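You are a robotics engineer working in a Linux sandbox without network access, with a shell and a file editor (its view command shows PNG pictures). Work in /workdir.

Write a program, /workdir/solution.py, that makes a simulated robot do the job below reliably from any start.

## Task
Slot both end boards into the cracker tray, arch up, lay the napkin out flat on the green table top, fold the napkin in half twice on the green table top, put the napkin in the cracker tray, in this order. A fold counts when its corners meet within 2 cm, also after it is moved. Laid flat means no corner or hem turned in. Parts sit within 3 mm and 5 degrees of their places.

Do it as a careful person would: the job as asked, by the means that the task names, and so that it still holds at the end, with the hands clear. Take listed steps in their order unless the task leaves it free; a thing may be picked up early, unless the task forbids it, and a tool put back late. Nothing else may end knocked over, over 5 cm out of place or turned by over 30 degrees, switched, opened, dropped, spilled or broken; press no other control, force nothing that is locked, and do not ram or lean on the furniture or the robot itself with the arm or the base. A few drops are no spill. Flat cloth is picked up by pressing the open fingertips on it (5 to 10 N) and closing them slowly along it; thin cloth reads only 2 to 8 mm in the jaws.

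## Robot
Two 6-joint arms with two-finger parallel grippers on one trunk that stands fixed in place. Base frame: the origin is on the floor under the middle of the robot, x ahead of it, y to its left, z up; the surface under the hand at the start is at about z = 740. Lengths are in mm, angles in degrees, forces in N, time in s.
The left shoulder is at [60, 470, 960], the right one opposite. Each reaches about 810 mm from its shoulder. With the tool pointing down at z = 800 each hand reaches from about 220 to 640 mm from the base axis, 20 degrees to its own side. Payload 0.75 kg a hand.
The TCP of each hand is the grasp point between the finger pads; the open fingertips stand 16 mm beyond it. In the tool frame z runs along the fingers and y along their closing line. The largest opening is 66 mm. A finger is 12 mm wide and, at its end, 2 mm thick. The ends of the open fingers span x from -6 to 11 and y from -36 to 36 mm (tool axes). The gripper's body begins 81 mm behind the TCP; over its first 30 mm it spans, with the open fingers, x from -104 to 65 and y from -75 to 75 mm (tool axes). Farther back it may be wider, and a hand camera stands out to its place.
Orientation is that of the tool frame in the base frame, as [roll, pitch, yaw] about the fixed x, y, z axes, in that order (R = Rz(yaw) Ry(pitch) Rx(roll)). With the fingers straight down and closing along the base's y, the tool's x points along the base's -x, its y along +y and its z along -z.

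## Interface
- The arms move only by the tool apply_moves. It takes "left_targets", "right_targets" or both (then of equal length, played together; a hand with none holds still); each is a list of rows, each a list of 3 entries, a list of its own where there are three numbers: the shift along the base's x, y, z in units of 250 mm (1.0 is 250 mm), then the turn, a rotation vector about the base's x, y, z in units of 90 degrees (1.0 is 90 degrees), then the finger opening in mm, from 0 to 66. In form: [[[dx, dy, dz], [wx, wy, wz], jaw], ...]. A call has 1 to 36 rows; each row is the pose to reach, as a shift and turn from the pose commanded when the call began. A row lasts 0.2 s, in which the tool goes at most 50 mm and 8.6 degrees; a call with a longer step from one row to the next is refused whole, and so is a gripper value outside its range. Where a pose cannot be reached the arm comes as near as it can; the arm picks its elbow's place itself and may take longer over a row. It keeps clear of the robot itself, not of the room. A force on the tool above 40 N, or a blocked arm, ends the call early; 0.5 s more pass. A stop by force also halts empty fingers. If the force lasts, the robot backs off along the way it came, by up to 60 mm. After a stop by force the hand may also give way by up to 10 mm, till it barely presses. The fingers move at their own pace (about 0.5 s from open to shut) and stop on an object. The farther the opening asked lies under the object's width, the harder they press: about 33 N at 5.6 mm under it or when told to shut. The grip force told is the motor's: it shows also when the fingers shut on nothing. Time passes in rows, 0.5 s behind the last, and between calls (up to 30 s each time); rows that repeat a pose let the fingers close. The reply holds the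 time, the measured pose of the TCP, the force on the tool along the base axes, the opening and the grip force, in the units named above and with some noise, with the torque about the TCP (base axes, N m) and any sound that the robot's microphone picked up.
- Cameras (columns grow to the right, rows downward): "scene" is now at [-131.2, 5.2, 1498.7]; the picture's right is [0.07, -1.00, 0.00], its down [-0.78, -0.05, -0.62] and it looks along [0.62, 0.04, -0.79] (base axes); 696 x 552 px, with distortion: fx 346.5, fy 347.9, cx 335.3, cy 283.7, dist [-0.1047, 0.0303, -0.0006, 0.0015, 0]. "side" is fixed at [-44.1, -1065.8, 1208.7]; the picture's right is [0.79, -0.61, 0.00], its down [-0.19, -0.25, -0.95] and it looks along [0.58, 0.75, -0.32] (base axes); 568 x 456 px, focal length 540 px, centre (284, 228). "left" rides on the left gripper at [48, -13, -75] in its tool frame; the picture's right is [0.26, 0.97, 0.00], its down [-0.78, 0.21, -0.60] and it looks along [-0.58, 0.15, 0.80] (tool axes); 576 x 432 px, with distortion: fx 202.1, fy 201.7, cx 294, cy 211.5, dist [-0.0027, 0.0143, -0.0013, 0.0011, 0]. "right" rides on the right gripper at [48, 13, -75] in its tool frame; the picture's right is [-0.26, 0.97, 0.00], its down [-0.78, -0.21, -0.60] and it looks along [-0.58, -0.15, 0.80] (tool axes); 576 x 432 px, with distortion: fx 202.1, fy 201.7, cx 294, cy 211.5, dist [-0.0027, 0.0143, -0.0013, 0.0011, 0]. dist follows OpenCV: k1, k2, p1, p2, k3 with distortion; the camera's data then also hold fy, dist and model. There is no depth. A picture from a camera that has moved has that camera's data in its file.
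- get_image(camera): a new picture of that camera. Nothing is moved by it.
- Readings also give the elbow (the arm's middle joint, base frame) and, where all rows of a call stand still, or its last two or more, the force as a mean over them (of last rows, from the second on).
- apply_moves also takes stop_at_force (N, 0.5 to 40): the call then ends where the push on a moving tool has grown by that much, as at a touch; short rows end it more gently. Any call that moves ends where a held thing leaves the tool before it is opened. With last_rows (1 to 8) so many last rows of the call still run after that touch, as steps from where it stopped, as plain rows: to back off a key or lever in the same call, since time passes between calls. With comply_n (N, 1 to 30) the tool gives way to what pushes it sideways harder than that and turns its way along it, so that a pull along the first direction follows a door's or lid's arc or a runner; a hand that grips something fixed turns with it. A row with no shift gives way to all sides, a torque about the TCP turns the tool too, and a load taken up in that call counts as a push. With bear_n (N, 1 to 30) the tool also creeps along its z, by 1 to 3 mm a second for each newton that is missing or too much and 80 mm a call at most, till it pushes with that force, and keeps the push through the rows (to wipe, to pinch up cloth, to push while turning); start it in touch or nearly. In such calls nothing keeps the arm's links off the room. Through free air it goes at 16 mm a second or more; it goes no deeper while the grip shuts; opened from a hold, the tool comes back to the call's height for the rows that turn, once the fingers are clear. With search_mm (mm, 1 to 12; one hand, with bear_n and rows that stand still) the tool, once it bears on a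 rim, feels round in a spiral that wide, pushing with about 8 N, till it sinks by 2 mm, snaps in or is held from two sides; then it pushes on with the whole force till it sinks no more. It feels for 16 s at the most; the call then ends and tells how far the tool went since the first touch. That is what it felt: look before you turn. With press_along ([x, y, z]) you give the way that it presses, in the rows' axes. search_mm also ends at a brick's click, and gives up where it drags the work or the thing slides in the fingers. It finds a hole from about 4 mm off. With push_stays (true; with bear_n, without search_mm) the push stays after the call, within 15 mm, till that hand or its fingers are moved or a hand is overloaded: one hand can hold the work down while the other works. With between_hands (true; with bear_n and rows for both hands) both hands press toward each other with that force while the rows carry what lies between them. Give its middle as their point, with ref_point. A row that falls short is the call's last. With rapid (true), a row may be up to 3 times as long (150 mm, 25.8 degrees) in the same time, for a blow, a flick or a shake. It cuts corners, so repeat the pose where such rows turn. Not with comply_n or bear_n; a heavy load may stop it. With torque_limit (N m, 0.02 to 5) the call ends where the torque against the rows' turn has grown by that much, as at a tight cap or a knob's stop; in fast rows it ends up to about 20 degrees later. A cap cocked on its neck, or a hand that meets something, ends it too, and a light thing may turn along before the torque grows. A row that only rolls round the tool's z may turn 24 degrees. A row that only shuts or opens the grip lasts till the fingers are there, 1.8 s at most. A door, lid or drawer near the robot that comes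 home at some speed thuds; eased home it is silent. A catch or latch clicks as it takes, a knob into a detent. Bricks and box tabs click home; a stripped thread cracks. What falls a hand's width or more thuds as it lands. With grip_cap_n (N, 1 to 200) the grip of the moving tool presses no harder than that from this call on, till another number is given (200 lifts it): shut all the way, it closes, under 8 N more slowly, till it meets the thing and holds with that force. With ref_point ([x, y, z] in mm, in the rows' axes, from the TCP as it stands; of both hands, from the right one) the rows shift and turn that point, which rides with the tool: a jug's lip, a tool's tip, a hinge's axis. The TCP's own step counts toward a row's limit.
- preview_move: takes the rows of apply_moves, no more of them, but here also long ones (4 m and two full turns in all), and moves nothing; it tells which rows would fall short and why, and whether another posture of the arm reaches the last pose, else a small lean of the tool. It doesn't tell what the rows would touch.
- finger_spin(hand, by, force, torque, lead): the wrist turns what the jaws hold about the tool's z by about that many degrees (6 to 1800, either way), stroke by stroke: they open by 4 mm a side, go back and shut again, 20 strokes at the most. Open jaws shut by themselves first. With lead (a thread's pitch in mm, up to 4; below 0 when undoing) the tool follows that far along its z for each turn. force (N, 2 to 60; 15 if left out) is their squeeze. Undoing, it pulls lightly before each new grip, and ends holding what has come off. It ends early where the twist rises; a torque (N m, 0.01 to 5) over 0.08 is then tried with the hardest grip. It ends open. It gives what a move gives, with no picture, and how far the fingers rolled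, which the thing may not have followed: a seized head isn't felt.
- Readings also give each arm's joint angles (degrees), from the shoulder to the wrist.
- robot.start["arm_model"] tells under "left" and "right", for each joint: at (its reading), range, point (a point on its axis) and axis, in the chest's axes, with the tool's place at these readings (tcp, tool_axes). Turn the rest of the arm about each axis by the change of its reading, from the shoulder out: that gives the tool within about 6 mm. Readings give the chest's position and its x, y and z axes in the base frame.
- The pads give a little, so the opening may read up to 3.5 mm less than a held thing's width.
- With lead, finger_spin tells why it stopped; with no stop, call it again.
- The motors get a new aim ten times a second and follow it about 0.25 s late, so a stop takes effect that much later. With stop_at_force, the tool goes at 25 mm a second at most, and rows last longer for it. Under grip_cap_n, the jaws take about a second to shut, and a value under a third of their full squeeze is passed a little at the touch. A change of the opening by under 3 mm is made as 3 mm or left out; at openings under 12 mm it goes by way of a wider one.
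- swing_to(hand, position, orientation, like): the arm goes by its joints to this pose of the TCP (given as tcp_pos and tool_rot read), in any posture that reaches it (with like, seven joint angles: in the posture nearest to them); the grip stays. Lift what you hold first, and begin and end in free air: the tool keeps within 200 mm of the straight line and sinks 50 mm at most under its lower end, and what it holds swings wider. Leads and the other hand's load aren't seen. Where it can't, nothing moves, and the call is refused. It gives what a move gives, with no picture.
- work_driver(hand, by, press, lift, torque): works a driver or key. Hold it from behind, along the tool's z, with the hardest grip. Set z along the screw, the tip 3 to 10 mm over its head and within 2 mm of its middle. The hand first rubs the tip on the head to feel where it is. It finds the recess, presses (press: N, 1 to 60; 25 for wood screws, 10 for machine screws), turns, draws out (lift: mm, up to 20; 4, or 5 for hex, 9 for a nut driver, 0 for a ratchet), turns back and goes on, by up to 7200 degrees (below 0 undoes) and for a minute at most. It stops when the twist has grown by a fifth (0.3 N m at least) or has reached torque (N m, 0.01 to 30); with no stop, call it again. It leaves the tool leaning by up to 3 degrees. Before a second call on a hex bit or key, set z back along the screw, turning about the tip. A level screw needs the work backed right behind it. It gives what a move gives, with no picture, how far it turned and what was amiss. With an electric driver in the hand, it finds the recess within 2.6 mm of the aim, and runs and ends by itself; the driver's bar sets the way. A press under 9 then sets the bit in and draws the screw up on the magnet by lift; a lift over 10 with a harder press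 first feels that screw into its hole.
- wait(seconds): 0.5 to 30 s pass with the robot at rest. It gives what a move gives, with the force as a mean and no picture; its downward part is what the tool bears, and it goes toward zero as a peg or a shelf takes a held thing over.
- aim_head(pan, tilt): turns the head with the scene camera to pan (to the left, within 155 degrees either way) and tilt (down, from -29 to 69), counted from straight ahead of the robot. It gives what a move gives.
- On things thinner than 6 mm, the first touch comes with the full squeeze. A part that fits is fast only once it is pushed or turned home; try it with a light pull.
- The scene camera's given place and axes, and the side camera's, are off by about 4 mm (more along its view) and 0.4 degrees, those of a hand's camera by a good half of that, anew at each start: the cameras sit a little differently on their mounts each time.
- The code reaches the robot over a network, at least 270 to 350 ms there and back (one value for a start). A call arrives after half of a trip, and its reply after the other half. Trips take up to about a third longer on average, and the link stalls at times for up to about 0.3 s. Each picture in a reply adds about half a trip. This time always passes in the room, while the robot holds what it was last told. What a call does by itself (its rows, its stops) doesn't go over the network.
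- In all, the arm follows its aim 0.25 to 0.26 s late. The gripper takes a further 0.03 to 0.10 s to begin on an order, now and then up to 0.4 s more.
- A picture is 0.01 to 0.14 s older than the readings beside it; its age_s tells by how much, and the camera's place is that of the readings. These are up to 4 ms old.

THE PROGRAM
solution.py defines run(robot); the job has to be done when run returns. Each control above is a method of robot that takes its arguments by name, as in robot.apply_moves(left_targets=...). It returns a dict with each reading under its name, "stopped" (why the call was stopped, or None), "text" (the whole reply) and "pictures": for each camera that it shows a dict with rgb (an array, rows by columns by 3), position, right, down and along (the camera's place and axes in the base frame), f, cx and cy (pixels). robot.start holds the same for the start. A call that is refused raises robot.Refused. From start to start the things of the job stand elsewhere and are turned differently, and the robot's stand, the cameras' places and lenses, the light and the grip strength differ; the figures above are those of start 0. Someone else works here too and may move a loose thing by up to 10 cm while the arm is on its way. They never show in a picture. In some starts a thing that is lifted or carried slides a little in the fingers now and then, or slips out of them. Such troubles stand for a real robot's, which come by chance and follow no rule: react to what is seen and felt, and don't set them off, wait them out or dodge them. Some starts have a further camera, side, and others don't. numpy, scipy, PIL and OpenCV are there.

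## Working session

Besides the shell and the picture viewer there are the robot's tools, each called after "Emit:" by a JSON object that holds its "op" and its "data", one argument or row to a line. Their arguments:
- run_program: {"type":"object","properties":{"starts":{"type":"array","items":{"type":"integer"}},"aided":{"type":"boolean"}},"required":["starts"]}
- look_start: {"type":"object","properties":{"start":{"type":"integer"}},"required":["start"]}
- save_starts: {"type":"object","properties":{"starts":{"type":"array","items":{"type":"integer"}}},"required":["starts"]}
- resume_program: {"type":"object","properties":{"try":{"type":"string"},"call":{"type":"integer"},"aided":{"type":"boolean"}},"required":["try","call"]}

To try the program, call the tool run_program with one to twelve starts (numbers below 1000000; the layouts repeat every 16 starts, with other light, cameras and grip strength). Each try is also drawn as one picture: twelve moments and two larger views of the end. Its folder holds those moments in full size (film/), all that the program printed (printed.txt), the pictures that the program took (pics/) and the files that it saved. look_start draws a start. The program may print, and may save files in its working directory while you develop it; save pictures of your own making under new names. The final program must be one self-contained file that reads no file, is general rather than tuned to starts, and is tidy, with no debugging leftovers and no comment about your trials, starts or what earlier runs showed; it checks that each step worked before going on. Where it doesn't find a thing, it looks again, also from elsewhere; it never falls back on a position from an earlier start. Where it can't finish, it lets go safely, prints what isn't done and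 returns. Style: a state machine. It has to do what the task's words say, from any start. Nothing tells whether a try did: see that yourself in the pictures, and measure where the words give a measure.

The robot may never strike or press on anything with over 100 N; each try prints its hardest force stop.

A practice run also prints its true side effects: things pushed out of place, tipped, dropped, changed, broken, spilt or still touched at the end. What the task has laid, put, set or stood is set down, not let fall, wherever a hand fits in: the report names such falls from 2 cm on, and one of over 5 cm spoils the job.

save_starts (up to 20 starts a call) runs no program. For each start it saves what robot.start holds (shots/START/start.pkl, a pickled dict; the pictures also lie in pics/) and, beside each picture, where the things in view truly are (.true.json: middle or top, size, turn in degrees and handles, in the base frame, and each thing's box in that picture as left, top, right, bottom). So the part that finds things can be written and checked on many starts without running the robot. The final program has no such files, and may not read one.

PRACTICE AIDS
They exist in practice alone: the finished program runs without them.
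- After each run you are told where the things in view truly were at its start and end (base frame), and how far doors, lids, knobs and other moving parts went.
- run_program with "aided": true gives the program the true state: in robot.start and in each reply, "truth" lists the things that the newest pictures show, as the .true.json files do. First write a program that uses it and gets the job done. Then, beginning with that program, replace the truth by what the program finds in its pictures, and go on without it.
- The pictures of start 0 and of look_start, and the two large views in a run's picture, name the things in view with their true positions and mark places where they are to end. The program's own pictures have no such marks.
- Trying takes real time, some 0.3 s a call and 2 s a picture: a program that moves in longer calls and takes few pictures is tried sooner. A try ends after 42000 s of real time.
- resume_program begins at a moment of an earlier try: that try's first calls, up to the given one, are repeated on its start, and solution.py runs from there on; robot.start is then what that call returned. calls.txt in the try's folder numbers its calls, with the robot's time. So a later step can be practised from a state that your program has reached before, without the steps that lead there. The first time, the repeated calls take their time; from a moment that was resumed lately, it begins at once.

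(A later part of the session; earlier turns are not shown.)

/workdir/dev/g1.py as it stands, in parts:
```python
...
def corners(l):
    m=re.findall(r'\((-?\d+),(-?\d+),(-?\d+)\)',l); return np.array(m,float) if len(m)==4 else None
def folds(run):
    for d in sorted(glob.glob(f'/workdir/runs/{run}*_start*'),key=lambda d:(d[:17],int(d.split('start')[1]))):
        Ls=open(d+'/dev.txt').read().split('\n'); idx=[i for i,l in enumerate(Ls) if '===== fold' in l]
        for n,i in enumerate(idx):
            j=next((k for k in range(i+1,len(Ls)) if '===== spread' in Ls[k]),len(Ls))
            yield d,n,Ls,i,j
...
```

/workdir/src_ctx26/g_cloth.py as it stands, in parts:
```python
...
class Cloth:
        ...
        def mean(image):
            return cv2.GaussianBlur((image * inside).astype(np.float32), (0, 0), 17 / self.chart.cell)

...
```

```bash
cd /workdir; cat src/e_reach.py; sed -n 1,273p src/c_robot.py
```

```text
# ---------------------------------------------------------------- the table at one look, and where the hands can go

PLATFORM_X, PLATFORM_TOP, NEAREST_TOUCH, LOW_THINGS = 176.0, 828.0, 230.0, 68.0
DOWN = [0.0, 0.0, -1.0]
WIDE_GAP, PINCH_GAP, STROKE_GAP = 66.0, 46.0, 12.0

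# From the napkin's white checks to its yellow ones: how much yellower, and how much redder, they are than the table.
GINGHAM_COLOURS = ((-0.1, 0.0, 0.1, 0.3, 0.5, 0.9), (0.165, 0.215, 0.255, 0.305, 0.345, 0.385))


def tip_pose(point, yaw, lean=0.0, toward=None):
    """Like tool_pose, for the point between the fingertips."""
    return tool_pose(point, yaw, lean, toward) @ pose([-PAD_X, 0, -TIP])


def touch_pose(point, yaw, lean, toward, gap):
    """Like tool_pose, for the lowest part of the fingertips."""
    T = tool_pose((0, 0, 0), yaw, lean, toward)
    return shifted(T, point - touch_of(T, gap))


def touch_of(T, gap=0.0):
    ends = apply(T, box([-1.0, 9.4], [-gap / 2, gap / 2], [TIP]))
    return ends[ends[:, 2] < ends[:, 2].min() + 0.3].mean(axis=0)


def tip_of(T):
    return apply(T, [PAD_X, 0, TIP])


def tilt_of(T):
    """By how many degrees the fingertip on the tool's +y side stands higher than the other."""
    return math.degrees(math.asin(T[2, 1]))


def about_tips(T, swing):
    """The pose turned about its fingertips by a rotation vector."""
    return pose(tip_of(T) + turn(swing) @ (T[:3, 3] - tip_of(T)), turn(swing) @ T[:3, :3])


def tipped(T, angle):
    """The pose with its tilt grown by this angle."""
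    return about_tips(T, unit(np.cross(T[:3, 1], UP)) * angle)


def hand_points(gap):
    """Points on the outside of the hand behind the fingertips, in the tool's axes."""
    half, carriers = gap / 2, min(gap / 2 + 56, 75)
    return np.vstack([box([-8, 16], [-half - 11, half + 11], [-5]), box([-17, 23], [-half - 24, half + 24], [-30]),
                      box([-25, 31], [-carriers, 0, carriers], [-48]), box([70], [-25, 0, 25], [-72, -110]),
                      box([-35, -20, 15, 32, 47, 62], [-76, -38, 0, 38, 76], [-78]), box([-35, 62], [-76, 0, 76], [-110]),
                      box([-88, -70, -52], [-35, 0, 35], [-92]), box([-106], [-35, 0, 35], [-92, -130, -170, -215])])


def depth_in(mask):
    """For each cell, how many cells it lies inside the mask; below 0 outside."""
    return ndimage.distance_transform_edt(mask) - ndimage.distance_transform_edt(~mask)


def cloth_mask(shot, chart, z, allowed, least_wood=0.0):
    """The chart's cells that the gingham covers: its yellow checks and what is not green, wood or paper round them.

    Sunlit white checks have the colour of wood, so a patch of that colour may be asked to have a least radius.
    """
    pixels = chart.pixels(shot, z)
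    red, yellow, light = (shot.sample(image, pixels) for image in (shot.red, shot.yellow, shot.light))
    wood = cv2.GaussianBlur((red - np.interp(yellow, *GINGHAM_COLOURS)).astype(np.float32), (0, 0), 3 / chart.cell) > 0.045
    wood &= grown(grown(grown(wood & (yellow < 0.33), 2), -2 - least_wood / chart.cell), 1.5 * least_wood / chart.cell)
    paper = (yellow < -0.07) & (light > 0.8)
    paper = ndimage.binary_dilation(grown(paper & (yellow < -0.1), -9 / chart.cell), iterations=25, mask=paper)
    other = (red > 0.095) & (red < 0.46) & ~wood & ~grown(paper, 1) & (light * np.exp(red) > 0.8) & shot.clear(pixels) & allowed
    checks = other & (yellow > 0.3)
    pale = other & (red < 0.24) & (light > 0.7)
    near = 18 / chart.cell
    other = grown(grown(other, 2), -2)
    parts = patches(grown(checks & grown(pale, near), 1.9 * near) & grown(other, -2))
    if not parts:
        return None
    core = max(parts, key=lambda part: np.sum(part & checks))
    if np.sum(core & checks) * chart.cell ** 2 < 250:
        return None
    return ndimage.binary_fill_holes(grown(core, 3) & other)


class Table:
    """The table top in a picture of the scene camera: the napkin, the free space and the height of all else.

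    The top is seen from x = near on; its edge may lie nearer, hidden by the robot's platform.
    """

    def __init__(self, shot, tray):
        self.chart = chart = Chart((60, 960), (-760, 760), 2.0)
        green, top = table_region(shot, chart)
        pixels = chart.pixels(shot, TABLE_Z)
        light, self.yellow = shot.sample(shot.light, pixels), shot.sample(shot.yellow, pixels)
        self.red = shot.sample(shot.rgb[..., 0], pixels) / shot.table_rgb[0]
        lit = (green & (light > 0.8)).sum(axis=1)
        self.near = chart.x[np.argmax(lit > 0.45 * np.maximum(green.sum(axis=1), 200)), 0]
        hidden = shot.on_level(shot.pixels([[PLATFORM_X, 0, PLATFORM_TOP]]))[0, 0]
        self.edge = self.near + 8 if self.near > hidden + 18 else hidden - 12
        top &= chart.x >= self.near
        rim = apply(tray, box([-127, 127], [-130, 130], [0, 45]))
        beside = ~chart.polygon(np.vstack([rim, shot.on_level(shot.pixels(rim))]))
        self.cloth = cloth_mask(shot, chart, TABLE_Z + 1, grown(top, 12) & beside, 16.0)
        self.stowed = cloth_mask(shot, chart, TABLE_Z + 14, chart.polygon(apply(tray, box([-104, 104], [-104, 104], [0]))))
        over = cloth_mask(shot, chart, TABLE_Z + WALL_TOP, chart.polygon(apply(tray, box([-170, 170], [-170, 170], [0]))))
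        ring = chart.polygon(rim) & ~grown(chart.polygon(rim), -3)
        self.draped = over is not None and np.sum(over & ring) > 40
        free = green | ~shot.clear(pixels) | (False if self.cloth is None else grown(self.cloth, 4))
        free = grown(grown(free, 4), -4) & beside & top
        front = (chart.x < self.near + 8) & (chart.y < chart.y[top].max() - 10)
        self.berth = chart.cell * depth_in(free | front & beside)
        depth = chart.cell * ndimage.distance_transform_edt(~(free | front))
        paper = grown(grown(~free & (self.yellow < -0.09) & (light > 0.85), -3), 24)
        height = np.where(paper | ~top, np.minimum(3.3 * depth, 280), np.minimum(8 * depth, LOW_THINGS))
        height[~beside] = WALL_TOP
        along, aside = np.abs(apply(inverse(tray), chart.place(np.moveaxis(np.indices(height.shape), 0, -1)))[..., :2]).transpose(2, 0, 1)
        arch = TRAY_FLOOR + np.interp(along, [50, BOARD_HALF], [BOARD_HEIGHT, 36])
        height = np.select([(along < BOARD_HALF) & (np.abs(aside - SLOT_Y) < 4), (along < 112) & (aside < 131), (along < 129) & (aside < 132)],
                           [arch, TRAY_FLOOR, WALL_TOP], height)
        height[chart.x < PLATFORM_X] = PLATFORM_TOP - TABLE_Z
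        self.height = TABLE_Z + ndimage.maximum_filter(height, 7)

    def at(self, image, points):
        cells = np.clip(self.chart.cells(points).round().astype(int), 0, np.array(image.shape) - 1)
        return image[cells[..., 0], cells[..., 1]]

    def admits(self, T, gap):
        """Whether a hand at this pose keeps clear of the table and of what stands on it."""
        points = apply(T, hand_points(gap))
        return np.all(points[:, 2] > self.at(self.height, points) + 4)

    def crowding(self, points, margin, front):
        """By how many mm each set of points comes too near to other things, and reaches over this front line."""
        return (np.maximum(margin - self.at(self.berth, points).min(axis=-1), 0),
                np.maximum(front - points[..., 0].min(axis=-1), 0))

    def bears(self, arm, T, gap):
        """The arm's slack for setting the fingertips down in this pose; below 0 if it cannot."""
        if tip_of(T)[0] < max(NEAREST_TOUCH, self.near + 4):
            return -1.0
        slack = min(arm.slack(T), arm.slack(shifted(T, UP * 45))) - 3
        return slack if slack < 0 or self.admits(T, gap) else -1.0

    def stances(self, arm, point, along, gap=PINCH_GAP, level=0.0):
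        """(cost, pose) for both open fingertips on the table about a point, closing along a bearing."""
        found = []
        for yaw, lean in itertools.product((along + 90, along - 90), range(-45, 46, 5)):
            T = touch_pose(np.array([point[0], point[1], TABLE_Z + level]), yaw, lean, yaw, gap)
            slack = self.bears(arm, T, gap)
            if slack > 0:
                found.append(((lean / 25) ** 2 + effort(arm, T, slack), T))
        return found

    def holds(self, arm, point, yaw, last, twist):
        """(cost, pose) for the shut fingertips at a point in the air, as upright as may be, coming from the last pose."""
        found, outward = [], bearing(np.asarray(point) - SHOULDER[arm.name])
        roll, low = arm.joints(last)[5], point[2] < TABLE_Z + 25
        leans = [(0, 0, 0)] + [(0, lean, outward + side) for lean in range(8, 81, 8)
                               for side in (0, -35, 35, -70, 70, -120, 120, 180) if abs(side) < 60 or lean < 40]
        leans += [(off, lean, yaw + off + side) for lean in range(6, 49, 6) for side in (0, 180)
                  for off in ({0, -twist, twist, -twist / 2, twist / 2} if low else (0,))]
        for off, lean, toward in leans:
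            T = tip_pose(point, yaw + off, lean, toward)
            slack = arm.slack(T)
            if slack > 4 and abs(arm.joints(T)[5] - roll) < 120 and self.admits(T, PINCH_GAP if low else STROKE_GAP):
                found.append((lean / 30 + abs(off) / 40 + apart(T, last)[1] / 60 + max(14 - slack, 0) / 4
                              + 2 * (low and askew(T)), T))
        return found

    def carry(self, start, stations, twist=0.0):
        """Paths of poses from the start poses through stations (per arm: fingertip point and yaw), or None."""
        paths, last = {arm: [] for arm in start}, start
        for station in stations:
            found = best_together({arm: self.holds(arm, *station[arm], last[arm], twist) for arm in start}, 12)
            if found is None or any(arm.slack(blend(last[arm], T, part)) < 1
                                    for arm, T in found[1].items() for part in (0.25, 0.5, 0.75)):
                return None
            last = found[1]
            for arm, T in last.items():
                paths[arm].append(T)
        return paths

    def strokes(self, arm, points, spin=0.0):
        """(cost, path) for fingertips that slide over the table through these points while they turn by this angle."""
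        found, outward = [], bearing(max(np.subtract(points, SHOULDER[arm.name]), key=np.linalg.norm))
        for off, lean, side in itertools.product((0, -40, 40, -80, 80), range(0, 55, 9), (0, -45, 45, 180)):
            path, slack = [], 90.0 if lean or not side else -1.0
            for point, part in zip(points, np.linspace(-0.5, 0.5, len(points))):
                if slack > 0:
                    path.append(touch_pose(point, outward + 180 + off + part * spin, lean, outward + side, STROKE_GAP))
                    slack = min(slack, self.bears(arm, path[-1], STROKE_GAP))
            if slack > 0 and arm.follows(path):
                found.append(((lean / 25) ** 2 + (off / 90) ** 2 + max(11 - slack, 0) / 6, path))
        return found


def effort(arm, T, slack):
    """A cost for a pose near the end of the arm's reach or of its wrist's roll."""
    return max(11 - slack, 0) / 6 + (max(abs(arm.joints(T)[5]) - 100, 0) / 50) ** 2


def askew(T):
    return abs(tilt_of(T)) > 0.6


def hands_apart(poses, gap):
    if len(poses) < 2:
        return True
    wrists = [apply(T, box([0], [0], [-115, -145, -175, -WRIST_TO_TCP])) for T in poses]
    bodies = [apply(T, hand_points(gap)) for T in poses]
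    return math.dist(wrists[0][-1], wrists[1][-1]) > 185 and all(spatial.distance.cdist(a, b).min() > least for a, b, least in (
        (*bodies, 34), (wrists[0], bodies[1], 63), (wrists[1], bodies[0], 63)))


def best_together(options, gap):
    """The cheapest (cost, pose or path per arm) of each arm's options with which the hands keep apart, or None."""
    lists = [sorted(found, key=lambda option: option[0])[:24] for found in options.values()]
    for choice in sorted(itertools.product(*lists), key=lambda choice: sum(option[0] for option in choice)):
        if all(hands_apart(poses, gap) for poses in zip(*(np.reshape(option[1], (-1, 4, 4)) for option in choice))):
            return sum(option[0] for option in choice), {arm: option[1] for arm, option in zip(options, choice)}
    return None


# ---------------------------------------------------------------- the robot

class Setback(Exception):
    """A step did not work out; the state machine looks again and decides what to do."""


JOINT_AXES = (2, 1, 1, 2, 1, 2)
JOINT_GIVE = np.array([0.046, 0.016, 0.021, 0.0, 0.0, 0.0])
PAD_X = 4.2
CAMERA_AT = np.array([48.0, 0.0, -75.0])
BLADE = np.vstack([box([-1.0, 9.4], [0.0, 0.8], [TIP]),
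                   [[-17.2, 4.4, -30], [22.5, 4.4, -30], [-13.0, 20.0, -30], [17.4, 23.5, -30]]])
FINGER_COVER = [np.vstack([box([-1, 10], [0, 2], [TIP]), box([-25], [6, 12], [-54]),
                           box([22], [4, 24], [-32]), box([24], [4, 30], [-62])]),
                np.vstack([box([-25, 22], [6, 58], [-70, -40]), box([31], [8, 44], [-70, -46])])]
HAND_COVER = [box([-35, 65], [-78, 78], [-125, -68]), box([-110, 40], [-35, 35], [-215, -100])]


def command_for(q, side):
    """What the soft joints must be told so as to stand at q, on this side (-1 to 1) of their dead bands."""
    upper = rot_y(q[1])
    fore = upper @ rot_y(q[2])
    levers = np.array([upper[0] @ UPPER_ARM, FOREARM * fore[0, 2],
                       WRIST_TO_TCP * (fore @ rot_z(q[3]) @ rot_y(q[4]))[0, 2]]) / FOREARM
    shoulder, elbow = levers @ [1.0, 0.7, 0.3], levers @ [0.0, 1.0, 0.45]
    return q - [0, shoulder, 0.68 * elbow, 0, 0, 0] + side * [0.25, 0.18 + 0.43 * abs(shoulder), 0.5, 0.15, 0.22, 0.2]


def finger_parts(parts, gap):
    return [(part + [0, gap / 2, 0]) * [1, side, 1] for side in (1, -1) for part in parts]


def tool_pose(point, yaw, lean=0.0, toward=None):
    """The tool with its x toward the bearing yaw and its fingers leaning toward another (or the same) bearing."""
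    toward = yaw if toward is None else toward
    return pose(point, turn(-heading(toward + 90) * lean) @ rot_z(yaw + 180) @ rot_y(180))


def tool_yaw(T):
    """The yaw that tool_pose was given for this pose."""
    axis = np.cross(T[:3, 2], -UP)
    return yaw_of(turn(unit(axis) * math.degrees(math.acos(np.clip(-T[2, 2], -1, 1)))) @ T[:3, :3])


def viewing_pose(target, eye, yaw, slant=0.0):
    """The tool with its camera at eye and the target this many degrees off the fingers' line, toward the tool's -x."""
    start = tool_pose((0, 0, 0), yaw, -slant, yaw + 180)[:3, :3]
    have, want = start @ rot_y(-slant)[:, 2], unit(np.asarray(target) - eye)
    rotation = turn(unit(np.cross(have, want)) * math.degrees(math.acos(np.clip(have @ want, -1, 1)))) @ start
    return pose(eye - rotation @ CAMERA_AT, rotation)


def camera_pose(picture):
    u, _, v = np.linalg.svd(np.column_stack([picture["right"], picture["down"], picture["along"]]))
    return pose(picture["position"], u @ v)


class Arm:
    """One arm: its readings, and what is known about the errors in them."""

    def __init__(self, name, reply):
        self.name, self.jaw = name, 66.0
        self.offsets, self.mount = np.zeros(6), np.eye(4)
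        self.side, self.floor, self.pressing = np.zeros(6), 0.0, False
        self.read(reply)

    def read(self, reply):
        rotation = Rotation.from_euler("xyz", reply[self.name + "_tool_rot"], degrees=True).as_matrix()
        self.reading = pose(reply[self.name + "_tcp_pos"], rotation)
        self.gap, self.force = reply[self.name + "_finger_gap"], np.array(reply[self.name + "_force"], float)
        told = np.delete(reply[self.name + "_joint angles"], 2) * ([-1, 1, 1, -1, 1, -1] if self.name == "left" else 1)
        exact = joints_for(self.name, self.reading)
        self.q = exact if exact is not None and np.abs(exact - told).max() < 1.5 else told

    @property
    def pose(self):
        return forward(self.name, self.q + self.offsets)

    @property
    def tip(self):
        return apply(self.pose, [PAD_X, 0, TIP])

    def joints(self, T):
        q = joints_for(self.name, T)
        if q is None:
            raise Setback(f"a pose is out of the {self.name} arm's reach")
        return q - self.offsets

    def commanded(self):
        """The pose that the arm has been told, which lies inside the table while it bears on that."""
        if not self.pressing:
            return forward(self.name, command_for(self.q, self.side))
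        levers = np.array([forward(self.name, self.q + step)[:3, 3] - self.reading[:3, 3] for step in np.eye(6)])
        return forward(self.name, command_for(self.q, np.zeros(6)) - JOINT_GIVE * (levers @ self.force))

    def lead(self, rows):
        """The poses to command for rows of (joint angles, opening), each joint led through its dead band."""
        last, commands = self.q, []
        for q, jaw in rows:
            push = np.clip(np.abs(q - last) / 0.08 - 0.5, 0, 1)
            self.side, last = self.side + push * (np.sign(q - last) - self.side), np.where(push > 0, q, last)
            commands.append((forward(self.name, command_for(q, self.side)), jaw))
        return commands

    def slack(self, T):
        """Degrees left to the nearest joint's end or the wrist's straight posture; below 0 out of reach."""
        q = joints_for(self.name, T)
        if q is None:
            return -90.0
        q = q - self.offsets
        return min(np.min(q - JOINT_LOW), np.min(JOINT_HIGH - q), q[4] - 8.0)

    def follows(self, path):
        """Whether no joint has to swing round between these poses."""
        return np.abs(np.diff([self.joints(T) for T in path], axis=0)).max(initial=0) < 75

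    def nearest(self, T):
        """This pose, leaning outward as much as it takes to bring it within reach."""
        axis = -heading(bearing(T[:3, 3] - SHOULDER[self.name]) + 90)
        leaning = (pose(T[:3, 3], turn(axis * lean) @ T[:3, :3]) for lean in (0, 4, 8, -8, 14, -14, 22, 32))
        return next((P for P in leaning if self.slack(P) > 1), T)

    def route(self, A, B):
        """Poses from A to B that turn about the vertical, the way that the wrist allows."""
        a, b = self.joints(A), self.joints(B)
        likely = (b - a) @ [1, 0, 0, -0.5, 0, -1]
        swing, poses = likely + wrap(tool_yaw(B) - tool_yaw(A) - likely), [A]
        for part in (0.2, 0.4, 0.6, 0.8):
            T = blend(A @ pose(rotation=A[:3, :3].T @ rot_z(part * swing) @ A[:3, :3]),
                      B @ pose(rotation=B[:3, :3].T @ rot_z((part - 1) * swing) @ B[:3, :3]), part)
            inward, plain = heading(bearing(SHOULDER[self.name] - T[:3, 3])), a + part * (b - a)
            nearer = (shifted(T, inward * step) for step in (0, 15, 30, 60, 90))
            poses.append(next((P for P in nearer if self.slack(P) > 1 and np.abs(self.joints(P) - plain).max() < 60),
                              forward(self.name, plain + self.offsets)))
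        return poses + [B]

    def covers(self):
        """Convex hulls round the arm's links, in the base frame."""
        q = self.q + self.offsets
        upper = pose(SHOULDER[self.name], rot_z(q[0]) @ rot_y(q[1]))
        fore = upper @ pose(UPPER_ARM, rot_y(q[2]))
        return ([apply(upper, box([-35, 35], [-55, 55], [-60, 330])),
                 apply(fore, box([-35, 35], [-50, 50], [-90, 130])), apply(fore, box([-38, 38], [-35, 35], [130, 330]))]
                + [apply(self.pose, part) for part in HAND_COVER + finger_parts(FINGER_COVER, self.gap)])


class Rig:
    """Moves the arms to true poses and takes pictures with calibrated cameras."""

    def __init__(self, robot):
        self.robot = robot
        self.left, self.right = Arm("left", robot.start), Arm("right", robot.start)
        self.head_error, self.head_doubt = np.eye(4), (5.0, 0.4)

    def call(self, control, **arguments):
        try:
            reply = getattr(self.robot, control)(**arguments)
        except self.robot.Refused as refusal:
            raise Setback(f"{control} was refused: {refusal}") from None
        if "left_tcp_pos" in reply:
            self.left.read(reply)
            self.right.read(reply)
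        return reply

    def look(self, arm=None, shift=1.0, twist=0.4):
        """A picture from an arm's camera, or from the scene camera."""
        name = "scene" if arm is None else arm.name
        picture = self.call("get_image", camera=name)["pictures"][name]
        if arm is None:
            shot = Shot(picture, Frame(camera_pose(picture) @ self.head_error, Play(*self.head_doubt)))
        else:
            hand = Frame(arm.pose, Play(shift, twist))
            shot = Shot(picture, Frame(inverse(arm.reading) @ camera_pose(picture) @ arm.mount, parent=hand))
            shot.hand = hand
            for part in finger_parts(FINGER_COVER, arm.gap):
                shot.hide(apply(arm.pose, part), 3)
        for other in (self.left, self.right):
            for part in other.covers() if other is not arm else ():
                shot.hide(part, 2)
        shot.trim_hidden()
        return shot

    def play(self, tracks, **options):
        """Runs rows (joint angles, opening) per arm, with long steps parted and in as many calls as it takes."""
        pressing, commands = "bear_n" in options, {}
        for arm in tracks:
            arm.pressing &= not pressing
            commands[arm], arm.pressing = [(arm.commanded(), arm.jaw)], pressing
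        for rows in zip(*[arm.lead(rows) for arm, rows in tracks.items()]):
            count = math.ceil(max(np.max(np.divide(apart(done[-1][0], T), [48.0, 8.3]), initial=0.1)
                                  for done, (T, _) in zip(commands.values(), rows)))
            for done, (T, jaw) in zip(commands.values(), rows):
                done += [(blend(done[-1][0], T, (k + 1) / count), jaw) for k in range(count)]
        for first in range(0, max(map(len, commands.values())) - 1, 36):
            parts = {arm: rows[first:first + 37] for arm, rows in commands.items()}
            reply = self.call("apply_moves", **options, **{arm.name + "_targets": [
                [((T[:3, 3] - start[:3, 3]) / 250).tolist(), (turn_vector(T[:3, :3] @ start[:3, :3].T) / 90).tolist(), float(jaw)]
                for T, jaw in rows] for arm, ((start, _), *rows) in parts.items()})
            for arm, rows in parts.items():
                arm.jaw = rows[-1][1]
            if reply["stopped"] or any(apart(arm.reading, rows[-1][0])[0] > 70 for arm, rows in parts.items()):
                break
        return reply

    def move(self, paths, jaw=None, speed=170.0, hold=0, by_joints=False, **options):
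        """Moves arms together along paths of true poses, at this many mm a second at most."""
        paths = {arm: [arm.pose] + (path if isinstance(path, list) else [path]) for arm, path in paths.items()}
        tracks = {arm: [] for arm in paths}
        for leg in range(1, len(next(iter(paths.values())))):
            curves = {arm: self.curve(arm, *path[leg - 1:leg + 1], by_joints) for arm, path in paths.items()}
            count = max(self.row_count(arm, curve, speed) for arm, curve in curves.items())
            for arm, curve in curves.items():
                opening = arm.jaw if jaw is None else jaw.get(arm, arm.jaw) if isinstance(jaw, dict) else jaw
                tracks[arm] += [(curve((k + 1) / count), opening) for k in range(count)]
        return self.play({arm: rows + rows[-1:] * hold for arm, rows in tracks.items()}, **options)

    @staticmethod
    def curve(arm, A, B, by_joints):
        if by_joints:
            a, b = arm.joints(A), arm.joints(B)
            return lambda part: a + part * (b - a)
        return lambda part: arm.joints(blend(A, B, part))

    @staticmethod
    def row_count(arm, curve, speed):
        poses = [forward(arm.name, curve(part)) for part in np.linspace(0, 1, 7)]
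        length, angle = 6 * np.max([apart(a, b) for a, b in zip(poses, poses[1:])], axis=0)
        return max(math.ceil(length / min(speed * 0.2, 36.0)), math.ceil(angle / 6.2), 1)

    def settle(self, goals, within=1.5, tries=2):
        """Corrects the arms until they stand this close to their goals."""
        for _ in range(tries):
            off = {arm: T for arm, T in goals.items() if np.dot(apart(arm.pose, T), [1.0, 1.5]) > within}
            if off:
                self.move(off, speed=80)

    def travel(self, goals, jaw=None, height=900.0):
        """Takes arms to poses by way of a safe height."""
        paths = {}
        for arm, goal in goals.items():
            paths[arm] = arm.route(*(self.raised(arm, T, height) for T in (arm.pose, goal))) + [goal]
        reply = self.move(paths, jaw, by_joints=True)
        for arm, goal in goals.items():
            if reply["stopped"] or apart(arm.pose, goal)[0] > 30:
                raise Setback(f"the {arm.name} arm did not arrive")

    def park(self, *arms):
        """Takes the hands up and aside, out of the scene camera's view of the table."""
        goals = {arm: tool_pose([270, 480 if arm is self.left else -520, 1080], 180) for arm in arms}
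        goals = {arm: T for arm, T in goals.items() if apart(arm.pose, T)[0] > 30}
        try:
            if goals:
                self.travel(goals)
        except Setback:
            for arm in goals:
                away = unit((arm.pose[:3, 3] - (self.right if arm is self.left else self.left).pose[:3, 3]) * [0.3, 1, 0])
                self.move({arm: [arm.nearest(shifted(arm.pose, away * step + UP * step / 3)) for step in (45, 90)]})
            for arm, T in goals.items():
                self.travel({arm: T})

    @staticmethod
    def raised(arm, T, height):
        for part in (1.0, 0.75, 0.5, 0.25):
            higher = shifted(T, UP * part * max(height - T[2, 3], 0))
            if arm.slack(higher) > 0:
                return higher
        return T

    def grip(self, arms, jaw, **options):
        """Opens or shuts the fingers where the hands stand."""
        return self.play({arm: [(arm.q, jaw)] * 2 for arm in arms}, **options)
```

```bash
cd /workdir/dev; python3 g3.py 095; cat g1.py | head -30; cat g9.py; python3 g9.py 095 2>&1 | tail -40
```

```text
108.0 o +4 |   3,10   -3,4    19,6  | -78   2,10   -4,5    16,6  | -74   3,10   -4,4    10,5  | -73   1,9    -5,4     5,3  |G   2,8    -4,4     4,2  |G   2,8    -4,4     4,2  |TRAY  -1,5    -7,1     4,-1 |TRAY  -2,5    -8,1     4,0  
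109.0 o +0 |   7,3   -11,4    -0,10 | -69   7,3   -12,4    -1,10 | -72   6,3   -14,4   -12,6  | -65   6,3   -14,4   -11,6  | -20   6,3   -15,4   -11,6  |G   6,3   -13,3    -8,3  |G   2,-2    0,3     0,3  |TRAY  -1,0    -8,1    -6,-1 |TRAY  -2,1    -8,2    -7,0  
110.0 o -6 |   5,-4  -11,0    17,-9 | -71   5,-4  -12,1    10,-7 | -65   5,-4  -12,-1    5,-10| -58   4,-3  -12,1     1,-11|G   4,-3  -12,1     1,-11|TRAY   6,-6  -11,-7   10,-19|TRAY   6,-6  -11,-7   11,-19
111.0 o +0 |   2,6     3,-0   20,-10| -76   1,5     2,-0   14,-8 | -78   1,6     2,0    12,-8 | -79   1,6     2,-0    9,-9 |G   1,6     2,-0    9,-9 |TRAY  -1,4    -2,-4    2,-20|TRAY  -1,3    -2,-5    2,-21
112.0 o -5 |   4,-0   -6,4    17,-6 | -96   4,-0   -7,4    10,-5 | -77   4,-0   -8,3     9,-5 | -36   3,-1   -8,3     7,-5 |G   3,-1   -8,3     7,-5 |TRAY   2,-1   -3,-1   16,-10|TRAY   3,-1   -2,-1   16,-10
114.0 o -6 |   8,-3   40,-54  30,-17| -92   8,-2   34,-47  26,-16| -97   7,-2   33,-47  21,-16| -40   7,-2   31,-44  22,-17|G   7,-2   31,-44  22,-17|TRAY   5,-6   23,-35  35,-24|TRAY   0,0    10,-25  18,-14
115.0 o -2 |   6,4    22,-3   37,-10| -74   6,3    22,-3   28,-8 | -48   5,3    20,-4   24,-8 | -88   5,3    19,-4   14,-11| -16   4,3    20,-6   13,-13|G   4,3    15,-5   13,-11|TRAY   2,3    10,-10   3,-22|TRAY   2,2    11,-11   2,-22
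116.0 o -5 |   8,2     5,2    28,-9 |-102   7,0     4,0    28,-9 |-114   7,1     4,0    28,-8 | +22   5,0     1,0    22,-9 | -30   5,1     1,1    19,-9 | -14   4,1     0,1    10,-8 |G   4,1     0,1    10,-8 |TRAY   1,1    -2,-1    8,-8 |TRAY   1,1    -3,-1    7,-8 
117.0 o -4 |   3,-2   -6,1    20,-7 |-113   2,-0   -7,1    14,-4 | -74   2,-1   -7,1    10,-5 | -41   3,-1   -7,1    10,-6 |G   3,-1   -7,1    10,-6 |TRAY   3,-0   -6,-5   18,-13|TRAY   3,-1   -5,-6   17,-14
118.0 o -2 |   3,-0   -5,1    26,-13| -75   3,-1   -5,1    11,-9 | -68   3,-1   -6,1     8,-10| -70   2,0    -7,1     8,-10|G   2,0    -7,1     8,-10|TRAY   4,-4   -6,-7   10,-19|TRAY   4,-4   -7,-7    9,-19
119.0 o-10 |   2,2   -17,4     6,-20| -70   2,1   -18,3    -7,-17| -72   2,2   -18,3   -15,-19| -69   2,1   -18,3   -14,-21|G   1,2   -18,3   -14,-18|G  -2,-2  -11,0   -11,-21|TRAY  -2,-1  -12,-2  -13,-23|TRAY  -1,0   -11,-1  -12,-21
# per fold: stage table. usage g1.py 094
import re,sys,glob,numpy as np
from scipy import spatial
def corners(l):
    m=re.findall(r'\((-?\d+),(-?\d+),(-?\d+)\)',l); return np.array(m,float) if len(m)==4 else None
def folds(run):
    for d in sorted(glob.glob(f'/workdir/runs/{run}*_start*'),key=lambda d:(d[:17],int(d.split('start')[1]))):
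        Ls=open(d+'/dev.txt').read().split('\n'); idx=[i for i,l in enumerate(Ls) if '===== fold' in l]
        for n,i in enumerate(idx):
            j=next((k for k in range(i+1,len(Ls)) if '===== spread' in Ls[k]),len(Ls))
            yield d,n,Ls,i,j
if __name__=='__main__':
  for d,n,Ls,i,j in folds(sys.argv[1]):
    seg=Ls[i:j]; rel=[l for l in seg if '] released' in l]
    if len(rel)<2: continue
    mx=lambda C:spatial.distance.pdist(C).max()
    flat=corners([l for l in Ls[:i] if 'VIEW' in l][-1]); A,B=corners(rel[0]),corners(rel[1])
    st=np.argsort(A[:,1]); S,M=st[:2],st[2:]   # static, moving
    # top layer after fold 1 = the near or far hem? far hem lands first (bottom)
    far=flat[:,0]>flat[:,0].mean(); sb,stp=(S if far[S[0]] else S[::-1]); mb,mt=(M if far[M[0]] else M[::-1])
    f=lambda v:'(%3d,%3d,%2d)'%tuple(v)
    out='%s.%d c%s f1 S %s M %s | swing rel. to static bottom: T%s in%s out%s =%2.0f |'%(d.split('start')[1].rjust(3),n,seg[0].split()[0][1:].ljust(3),f(A[stp]-A[sb]),f(A[mt]-A[mb]),f(B[stp]-B[sb]),f(B[mt]-B[sb]),f(B[mb]-B[sb]),mx(B))
    for l in seg:
        C=corners(l)
        if C is None: continue
        if 'twisted' in l: out+=' a%.0f'%mx(C)
        if '] sight' in l: out+=' [%s]%.0f'%(re.search(r'spread (\d+)',l).group(1),mx(C))
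        if '] released' in l and l not in rel[:2]: out+=' TRAY%.0f'%mx(C)
    print(out)
from g1 import *
import pickle
for run in ('094','095'):
  for d,n,Ls,i,j in folds(run):
    seg=Ls[i:j]; rel=[l for l in seg if '] released' in l]
    if len(rel)<2: continue
    flat=corners([l for l in Ls[:i] if 'VIEW' in l][-1]); A=corners(rel[0]); Z=corners(rel[1]); st=np.argsort(A[:,1]); S,M=st[:2],st[2:]
    far=flat[:,0]>flat[:,0].mean(); T,B=(S if far[S[0]] else S[::-1]); I,O=(M if far[M[0]] else M[::-1])
    c=[l for l in Ls[:i] if '   cloth' in l][-1]
    import ast; Sn=np.array(ast.literal_eval(re.search(r'cloth (\[\[.*?\]\])',c).group(1)),float)
    ins=[int(np.linalg.norm(flat[q,:2]-flat[:,:2].mean(0))-243) for q in (I,O)]
    print(d.split('start')[1].rjust(3),n,'blunt FL,NL',re.search(r'blunt \[(.*?)\]',c).group(1).replace('.','').split()[2:],'skew',re.search(r'skew (\S+)',c).group(1),'%.0f'%(np.linalg.norm(flat[B,:2]-flat[I,:2])-np.linalg.norm(flat[T,:2]-flat[O,:2])),'ins',ins,'z flat',flat[[I,O],2],'z f1',A[[I,O],2],'z end',Z[[I,O],2],'I,O-B',(Z[I]-Z[B])[:2],(Z[O]-Z[B])[:2], '<<<' if max(np.linalg.norm(Z[q]-Z[B]) for q in (I,O))>38 else '')
 96 0 blunt FL,NL ['3', '9'] skew -13 -6 ins [-3, -1] z flat [1. 8.] z f1 [1. 1.] z end [3. 8.] I,O-B [-4. -4.] [10. 11.] 
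 96 1 blunt FL,NL ['1', '2'] skew 3 2 ins [0, 0] z flat [3. 1.] z f1 [2. 1.] z end [2. 3.] I,O-B [-6. -4.] [ 6. 19.] 
 98 0 blunt FL,NL ['1', '4'] skew 8 4 ins [0, -1] z flat [4. 4.] z f1 [2. 1.] z end [1. 5.] I,O-B [-6. -6.] [ 2. 17.] 
 98 1 blunt FL,NL ['1', '9'] skew 1 6 ins [1, -4] z flat [5. 1.] z f1 [2. 1.] z end [3. 3.] I,O-B [-4. -7.] [ 9. 23.] 
 99 0 blunt FL,NL ['3', '2'] skew 9 6 ins [3, 0] z flat [1. 1.] z f1 [1. 1.] z end [3. 4.] I,O-B [ 2. 14.] [14. 36.] <<<
 99 1 blunt FL,NL ['2', '3'] skew 10 9 ins [1, -3] z flat [1. 2.] z f1 [1. 1.] z end [7. 4.] I,O-B [-6. -6.] [ 8. 19.] 
100 0 blunt FL,NL ['1', '2'] skew 15 5 ins [0, -3] z flat [1. 1.] z f1 [1. 1.] z end [2. 4.] I,O-B [ -9. -11.] [ 7. 15.] 
100 1 blunt FL,NL ['2', '9'] skew 2 30 ins [1, -10] z flat [ 1. 15.] z f1 [2. 1.] z end [14. 16.] I,O-B [-7. -5.] [ 0. 18.] 
101 0 blunt FL,NL ['1', '3'] skew 11 9 ins [1, -2] z flat [1. 2.] z f1 [1. 1.] z end [3. 7.] I,O-B [ 1. -6.] [14. 20.] 
101 1 blunt FL,NL ['4', '8'] skew -10 -16 ins [-6, 0] z flat [ 1. 10.] z f1 [2. 1.] z end [ 7. 17.] I,O-B [-1.  1.] [12.  6.] 
102 0 blunt FL,NL ['2', '3'] skew -14 -12 ins [-3, 2] z flat [1. 1.] z f1 [2. 2.] z end [2. 2.] I,O-B [5. 6.] [17.  5.] 
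102 1 blunt FL,NL ['4', '1'] skew 19 15 ins [2, -5] z flat [1. 1.] z f1 [2. 1.] z end [5. 3.] I,O-B [-3. -8.] [11. 29.] 
102 2 blunt FL,NL ['2', '2'] skew 1 1 ins [-3, -2] z flat [2. 1.] z f1 [8. 7.] z end [7. 5.] I,O-B [-4. -4.] [-9. 41.] <<<
103 0 blunt FL,NL ['1', '4'] skew -11 -16 ins [-3, 2] z flat [3. 1.] z f1 [4. 1.] z end [3. 3.] I,O-B [0. 3.] [19. 11.] 
103 1 blunt FL,NL ['0', '5'] skew -9 -2 ins [-2, 0] z flat [8. 1.] z f1 [11.  3.] z end [2. 7.] I,O-B [-5.  0.] [8. 2.] 
104 0 blunt FL,NL ['1', '4'] skew 10 5 ins [0, -2] z flat [1. 1.] z f1 [2. 1.] z end [4. 4.] I,O-B [-2. -4.] [ 6. 13.] 
104 1 blunt FL,NL ['5', '8'] skew -1 -20 ins [-16, -1] z flat [18.  1.] z f1 [19.  3.] z end [ 2. 12.] I,O-B [-4.  5.] [12. 18.] 
105 0 blunt FL,NL ['2', '2'] skew 10 4 ins [1, -1] z flat [1. 1.] z f1 [1. 1.] z end [1. 2.] I,O-B [ -7. -19.] [12.  8.] 
105 1 blunt FL,NL ['5', '7'] skew -9 -8 ins [-4, 0] z flat [1. 7.] z f1 [1. 1.] z end [2. 2.] I,O-B [-26.  61.] [10.  9.] <<<
106 0 blunt FL,NL ['1', '4'] skew 7 6 ins [1, -1] z flat [1. 1.] z f1 [1. 1.] z end [3. 3.] I,O-B [ 1. -1.] [13. 29.] 
106 1 blunt FL,NL ['1', '7'] skew 3 -1 ins [0, -2] z flat [4. 7.] z f1 [10.  1.] z end [ 1. 10.] I,O-B [10.  4.] [12. 25.] 
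107 0 blunt FL,NL ['2', '3'] skew 11 11 ins [2, -2] z flat [1. 1.] z f1 [2. 1.] z end [1. 3.] I,O-B [ -8. -10.] [ 8. 17.] 
107 1 blunt FL,NL ['1', '6'] skew 10 8 ins [-1, -7] z flat [4. 1.] z f1 [11.  7.] z end [2. 4.] I,O-B [-1. -3.] [-24.  64.] <<<
108 0 blunt FL,NL ['1', '7'] skew -8 -13 ins [-3, 2] z flat [1. 1.] z f1 [1. 1.] z end [3. 4.] I,O-B [ 1. -5.] [18.  9.] 
109 0 blunt FL,NL ['1', '2'] skew 2 0 ins [-1, 0] z flat [1. 1.] z f1 [1. 1.] z end [1. 3.] I,O-B [ -5. -11.] [ 7. -7.] 
110 0 blunt FL,NL ['4', '4'] skew 13 10 ins [0, -1] z flat [1. 2.] z f1 [1. 1.] z end [1. 4.] I,O-B [-8. -8.] [ 6. 18.] 
111 0 blunt FL,NL ['1', '5'] skew 3 2 ins [2, 0] z flat [1. 2.] z f1 [2. 1.] z end [3. 3.] I,O-B [2. 2.] [ 8. 21.] 
112 0 blunt FL,NL ['1', '1'] skew 10 6 ins [0, 0] z flat [1. 1.] z f1 [2. 1.] z end [3. 3.] I,O-B [-2. -7.] [ 8. 16.] 
114 0 blunt FL,NL ['1', '1'] skew 10 13 ins [3, -2] z flat [2. 1.] z f1 [2. 1.] z end [3. 8.] I,O-B [-6. 67.] [11. 33.] <<<
115 0 blunt FL,NL ['1', '1'] skew 12 -1 ins [0, -1] z flat [4. 1.] z f1 [6. 1.] z end [1. 4.] I,O-B [15. 17.] [21. 32.] <<<
116 0 blunt FL,NL ['1', '1'] skew 12 7 ins [2, -2] z flat [1. 1.] z f1 [2. 1.] z end [3. 3.] I,O-B [5. 2.] [15. 25.] 
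117 0 blunt FL,NL ['2', '1'] skew 12 9 ins [3, -2] z flat [1. 2.] z f1 [2. 1.] z end [3. 5.] I,O-B [-4. -5.] [10. 19.] 
118 0 blunt FL,NL ['2', '6'] skew 13 11 ins [4, -3] z flat [1. 1.] z f1 [6. 4.] z end [2. 1.] I,O-B [-3. -4.] [10. 27.] 
119 0 blunt FL,NL ['2', '13'] skew 5 9 ins [-1, -5] z flat [ 1. 10.] z f1 [1. 0.] z end [ 6. 19.] I,O-B [-12. -13.] [-6. 20.] 
```

```bash
cd /workdir/dev; cat g8.py; python3 g8.py 2>&1 | tail -70
```

```text
from g1 import *
import pickle
rows=[]
for run in ('065','067','094','095'):
  for d,n,Ls,i,j in folds(run):
    seg=Ls[i:j]; rel=[l for l in seg if '] released' in l]; pin=[l for l in seg if '] pinch' in l]
    if len(rel)<2 or not pin: continue
    flat=corners([l for l in Ls[:i] if 'VIEW' in l][-1]); A=corners(rel[0]); st=np.argsort(A[:,1]); S,M=st[:2],st[2:]
    if flat is None or A is None: continue
    far=flat[:,0]>flat[:,0].mean(); 
    if far[S].sum()!=1: continue
    T,B=(S if far[S[0]] else S[::-1]); I,O=(M if far[M[0]] else M[::-1])
    u=(A[[I,O]].mean(0)-A[[T,B]].mean(0))[:2]; u/=np.linalg.norm(u); v=np.array([u[1],-u[0]])
    o=((A[B]-A[T]+A[O]-A[I])[:2]@u)/2; ns=(A[T]-A[B])[:2]@v; nm=(A[I]-A[O])[:2]@v
    tips=np.array([[float(x) for x in m.split()] for m in re.findall(r'tip \[(.*?)\]',pin[0])])
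    if len(tips)<2: continue
    F=flat[:,:2]; 
    def off(p,a,b): t=(F[a]-F[b]); return (p[:2]-(F[a]+F[b])/2)@t/np.linalg.norm(t)
    el,er=off(tips[0],I,O),off(tips[1],T,B)
    skew=np.linalg.norm(F[B]-F[I])-np.linalg.norm(F[T]-F[O])
    gaps=[float(x) for x in re.findall(r'gap (\S+)',pin[0])]
    rows.append((o,ns,nm,er,el,skew,gaps[1],gaps[0],int(run)))
R=np.array(rows); R=R[(np.abs(R[:,:3])<22).all(1)]; print(len(R),'mean',R.mean(0).round(1),'sd',R.std(0).round(1))
def reg(y,X,names):
    X1=np.c_[X,np.ones(len(y))]; c=np.linalg.lstsq(X1,y,rcond=None)[0]; r=y-X1@c; se=np.sqrt(np.diag(np.linalg.inv(X1.T@X1)))*r.std()
    print('  ',' '.join('%s %.2f(%.2f)'%z for z in zip(names+['1'],c,se)),'res %.1f of %.1f'%(r.std(),y.std()))
print('o'); reg(R[:,0],R[:,[1,2,5]],['ns','nm','skew']); reg(R[:,0],R[:,[3,4,5]],['er','el','skew'])
print('ns'); reg(R[:,1],R[:,[3,4,5]],['er','el','skew'])
print('nm'); reg(R[:,2],R[:,[3,4,5]],['er','el','skew'])
print(R[-33:,:8].round().astype(int).tolist())
49 mean [-2.2  3.7  1.8  6.4  9.2  2.3  3.7  3.9 85.1] sd [ 5.   4.6  5.4  4.5  4.1  9.   2.   2.2 13.3]
o
   ns -0.26(0.07) nm 0.29(0.06) skew -0.53(0.04) 1 -0.56(0.45) res 2.1 of 5.0
   er 0.39(0.10) el -0.32(0.11) skew -0.51(0.04) 1 -0.57(0.89) res 2.5 of 5.0
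ns
   er -0.49(0.15) el 0.11(0.16) skew -0.14(0.06) 1 6.11(1.31) res 3.7 of 4.6
nm
   er 0.26(0.20) el -0.64(0.21) skew 0.02(0.08) 1 6.00(1.71) res 4.9 of 5.4
[[3, 7, 4, 4, 8, -6, 5, 5], [-3, 1, 3, 5, 10, 2, 2, 7], [-5, 3, 3, 1, 0, 4, 4, 8], [-6, 5, 2, 2, 3, 6, 8, 2], [-11, 6, -18, 9, 15, 6, 2, 4], [-2, -1, 5, 10, 12, 9, 2, 2], [-3, 2, 1, 9, 16, 5, 2, 2], [-11, -15, 2, 21, 16, 30, 2, 8], [-8, 15, 3, 8, 7, 9, 8, 2], [6, 7, 2, 4, 8, -16, 7, 2], [11, -2, 5, 13, 12, -12, 3, 8], [-7, 3, 4, 14, 12, 15, 7, 6], [-2, 1, 5, 10, 12, 1, 2, 6], [5, 4, 3, 5, 8, -16, 6, 5], [2, 1, 0, 10, 8, -2, 4, 4], [-2, 4, 6, 14, 10, 5, 6, 7], [3, 7, -12, 10, 19, -20, 2, 2], [5, 5, 3, 2, 5, -8, 4, 2], [-3, 4, 2, 3, 6, 6, 2, 2], [-3, 8, 2, 1, 9, -1, 2, 7], [-6, 1, 2, 1, 6, 11, 2, 2], [-5, 2, 3, 2, 4, 8, 2, 3], [3, 9, 4, 4, 8, -13, 2, 2], [0, 19, 3, -1, 9, 0, 4, 7], [-7, 0, 1, 1, 10, 10, 2, 4], [0, 5, 4, 11, 13, 2, 2, 6], [-5, 3, 0, 4, 10, 6, 2, 3], [-7, 5, 4, 6, 0, 13, 8, 2], [-2, 7, 0, 7, 14, -1, 2, 2], [-5, 7, 3, 9, 11, 7, 6, 2], [-4, 2, 2, 9, 9, 9, 3, 2], [-3, 2, 6, 10, 11, 11, 7, 7], [-11, 3, 17, 3, 8, 9, 2, 2]]
```

```bash
cd /workdir/dev; cat > g11.py <<'E'
# parity of the material corner at near right against the flat skew
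from g1 import *
rows=[]
for run in ('065','067','094','095'):
  for d,n,Ls,i,j in folds(run):
    flat=corners([l for l in Ls[:i] if 'VIEW' in l][-1])
    if flat is None: continue
    F=flat[:,:2]-flat[:,:2].mean(0); nr=np.argmax(F@[-1,-1]); fl=np.argmax(F@[1,1]); fr=np.argmax(F@[1,-1]); nl=np.argmax(F@[-1,1])
    sk=np.linalg.norm(F[nr]-F[fl])-np.linalg.norm(F[fr]-F[nl])
    st=[l.split('===== ')[1] for l in Ls[:i] if '=====' in l and 'spread' not in l][-4:]
    rows.append((nr,fr,fl,nl,round(sk),round(np.linalg.norm(F[nr]-F[fl])),round(np.linalg.norm(F[fr]-F[nl])),d[-12:],' '.join(s[:5] for s in st)))
for r in sorted(rows): print(*r)
E
python3 g11.py
```

```text
0 1 2 3 -2 485 487 /065_start48 draw_ hang shove draw_
0 1 2 3 1 485 484 /065_start58 shove draw_ shove draw_
0 1 2 3 1 489 488 /065_start57 draw_ hang shove draw_
0 1 2 3 2 487 484 /094_start96 drag hang shove draw_
0 1 2 3 2 487 485 095_start111 hang hang shove draw_
0 1 2 3 4 488 484 /094_start98 draw_ shove draw_ smoot
0 1 2 3 6 487 482 /094_start98 turn shove draw_ smoot
0 1 2 3 6 489 482 /065_start50 draw_ hang shove draw_
0 3 2 1 1 480 479 094_start102 hang hang shove draw_
0 3 2 1 10 479 470 /067_start67 hang turn shove draw_
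0 3 2 1 15 489 474 094_start102 draw_ turn shove draw_
1 0 3 2 -16 473 489 094_start101 hang shove draw_ smoot
1 0 3 2 -8 478 486 094_start105 hang hang shove draw_
1 2 3 0 -16 475 491 094_start103 smoot shove draw_ smoot
1 2 3 0 -13 475 488 095_start108 hang shove draw_ smoot
1 2 3 0 -8 482 490 /067_start66 hang hang shove draw_
1 2 3 0 0 483 483 095_start109 hang hang shove draw_
1 2 3 0 0 486 486 /067_start79 hang hang shove draw_
1 2 3 0 0 488 489 /067_start77 hang hang shove draw_
2 1 0 3 -2 475 477 /065_start48 peel drag hang hang
2 1 0 3 -1 480 482 094_start106 turn shove draw_ smoot
2 1 0 3 8 484 475 094_start107 turn shove draw_ smoot
2 1 0 3 9 488 479 /094_start99 hang turn shove draw_
2 3 0 1 -1 482 483 /067_start68 hang hang shove draw_
2 3 0 1 -1 482 483 095_start115 turn shove draw_ smoot
2 3 0 1 2 486 484 /067_start71 hang hang shove draw_
2 3 0 1 4 487 483 094_start105 hang turn shove draw_
2 3 0 1 4 488 484 /067_start76 drag hang turn hang
2 3 0 1 5 487 482 094_start100 hang turn shove draw_
2 3 0 1 5 489 484 094_start104 hang turn shove draw_
2 3 0 1 6 489 483 /067_start64 hang turn shove draw_
2 3 0 1 6 489 484 094_start106 hang turn shove draw_
2 3 0 1 6 489 484 095_start112 hang turn shove draw_
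2 3 0 1 6 491 486 /094_start99 hang turn shove draw_
2 3 0 1 7 489 482 095_start116 hang turn shove draw_
2 3 0 1 8 489 480 /067_start74 turn hang shove draw_
2 3 0 1 9 485 476 095_start119 hang shove draw_ smoot
2 3 0 1 9 489 479 094_start101 hang turn shove draw_
2 3 0 1 9 491 482 095_start117 hang turn shove draw_
2 3 0 1 10 491 480 095_start110 hang hang shove draw_
2 3 0 1 10 491 481 /065_start51 hang turn shove draw_
2 3 0 1 11 491 480 094_start107 hang turn shove draw_
2 3 0 1 11 491 480 095_start118 hang hang shove draw_
2 3 0 1 12 491 479 /065_start53 hang turn shove draw_
2 3 0 1 13 493 480 095_start114 hang turn shove draw_
2 3 0 1 30 487 457 094_start100 draw_ shove draw_ smoot
3 0 1 2 -20 463 482 094_start104 hang shove draw_ smoot
3 0 1 2 -12 479 491 094_start102 shove draw_ shove draw_
3 0 1 2 -11 481 491 /067_start78 shove draw_ shove draw_
3 0 1 2 -6 477 483 /094_start96 turn shove draw_ turn
3 0 1 2 -5 485 489 /065_start52 hang turn shove draw_
3 0 1 2 -2 480 482 094_start103 draw_ turn shove draw_
```

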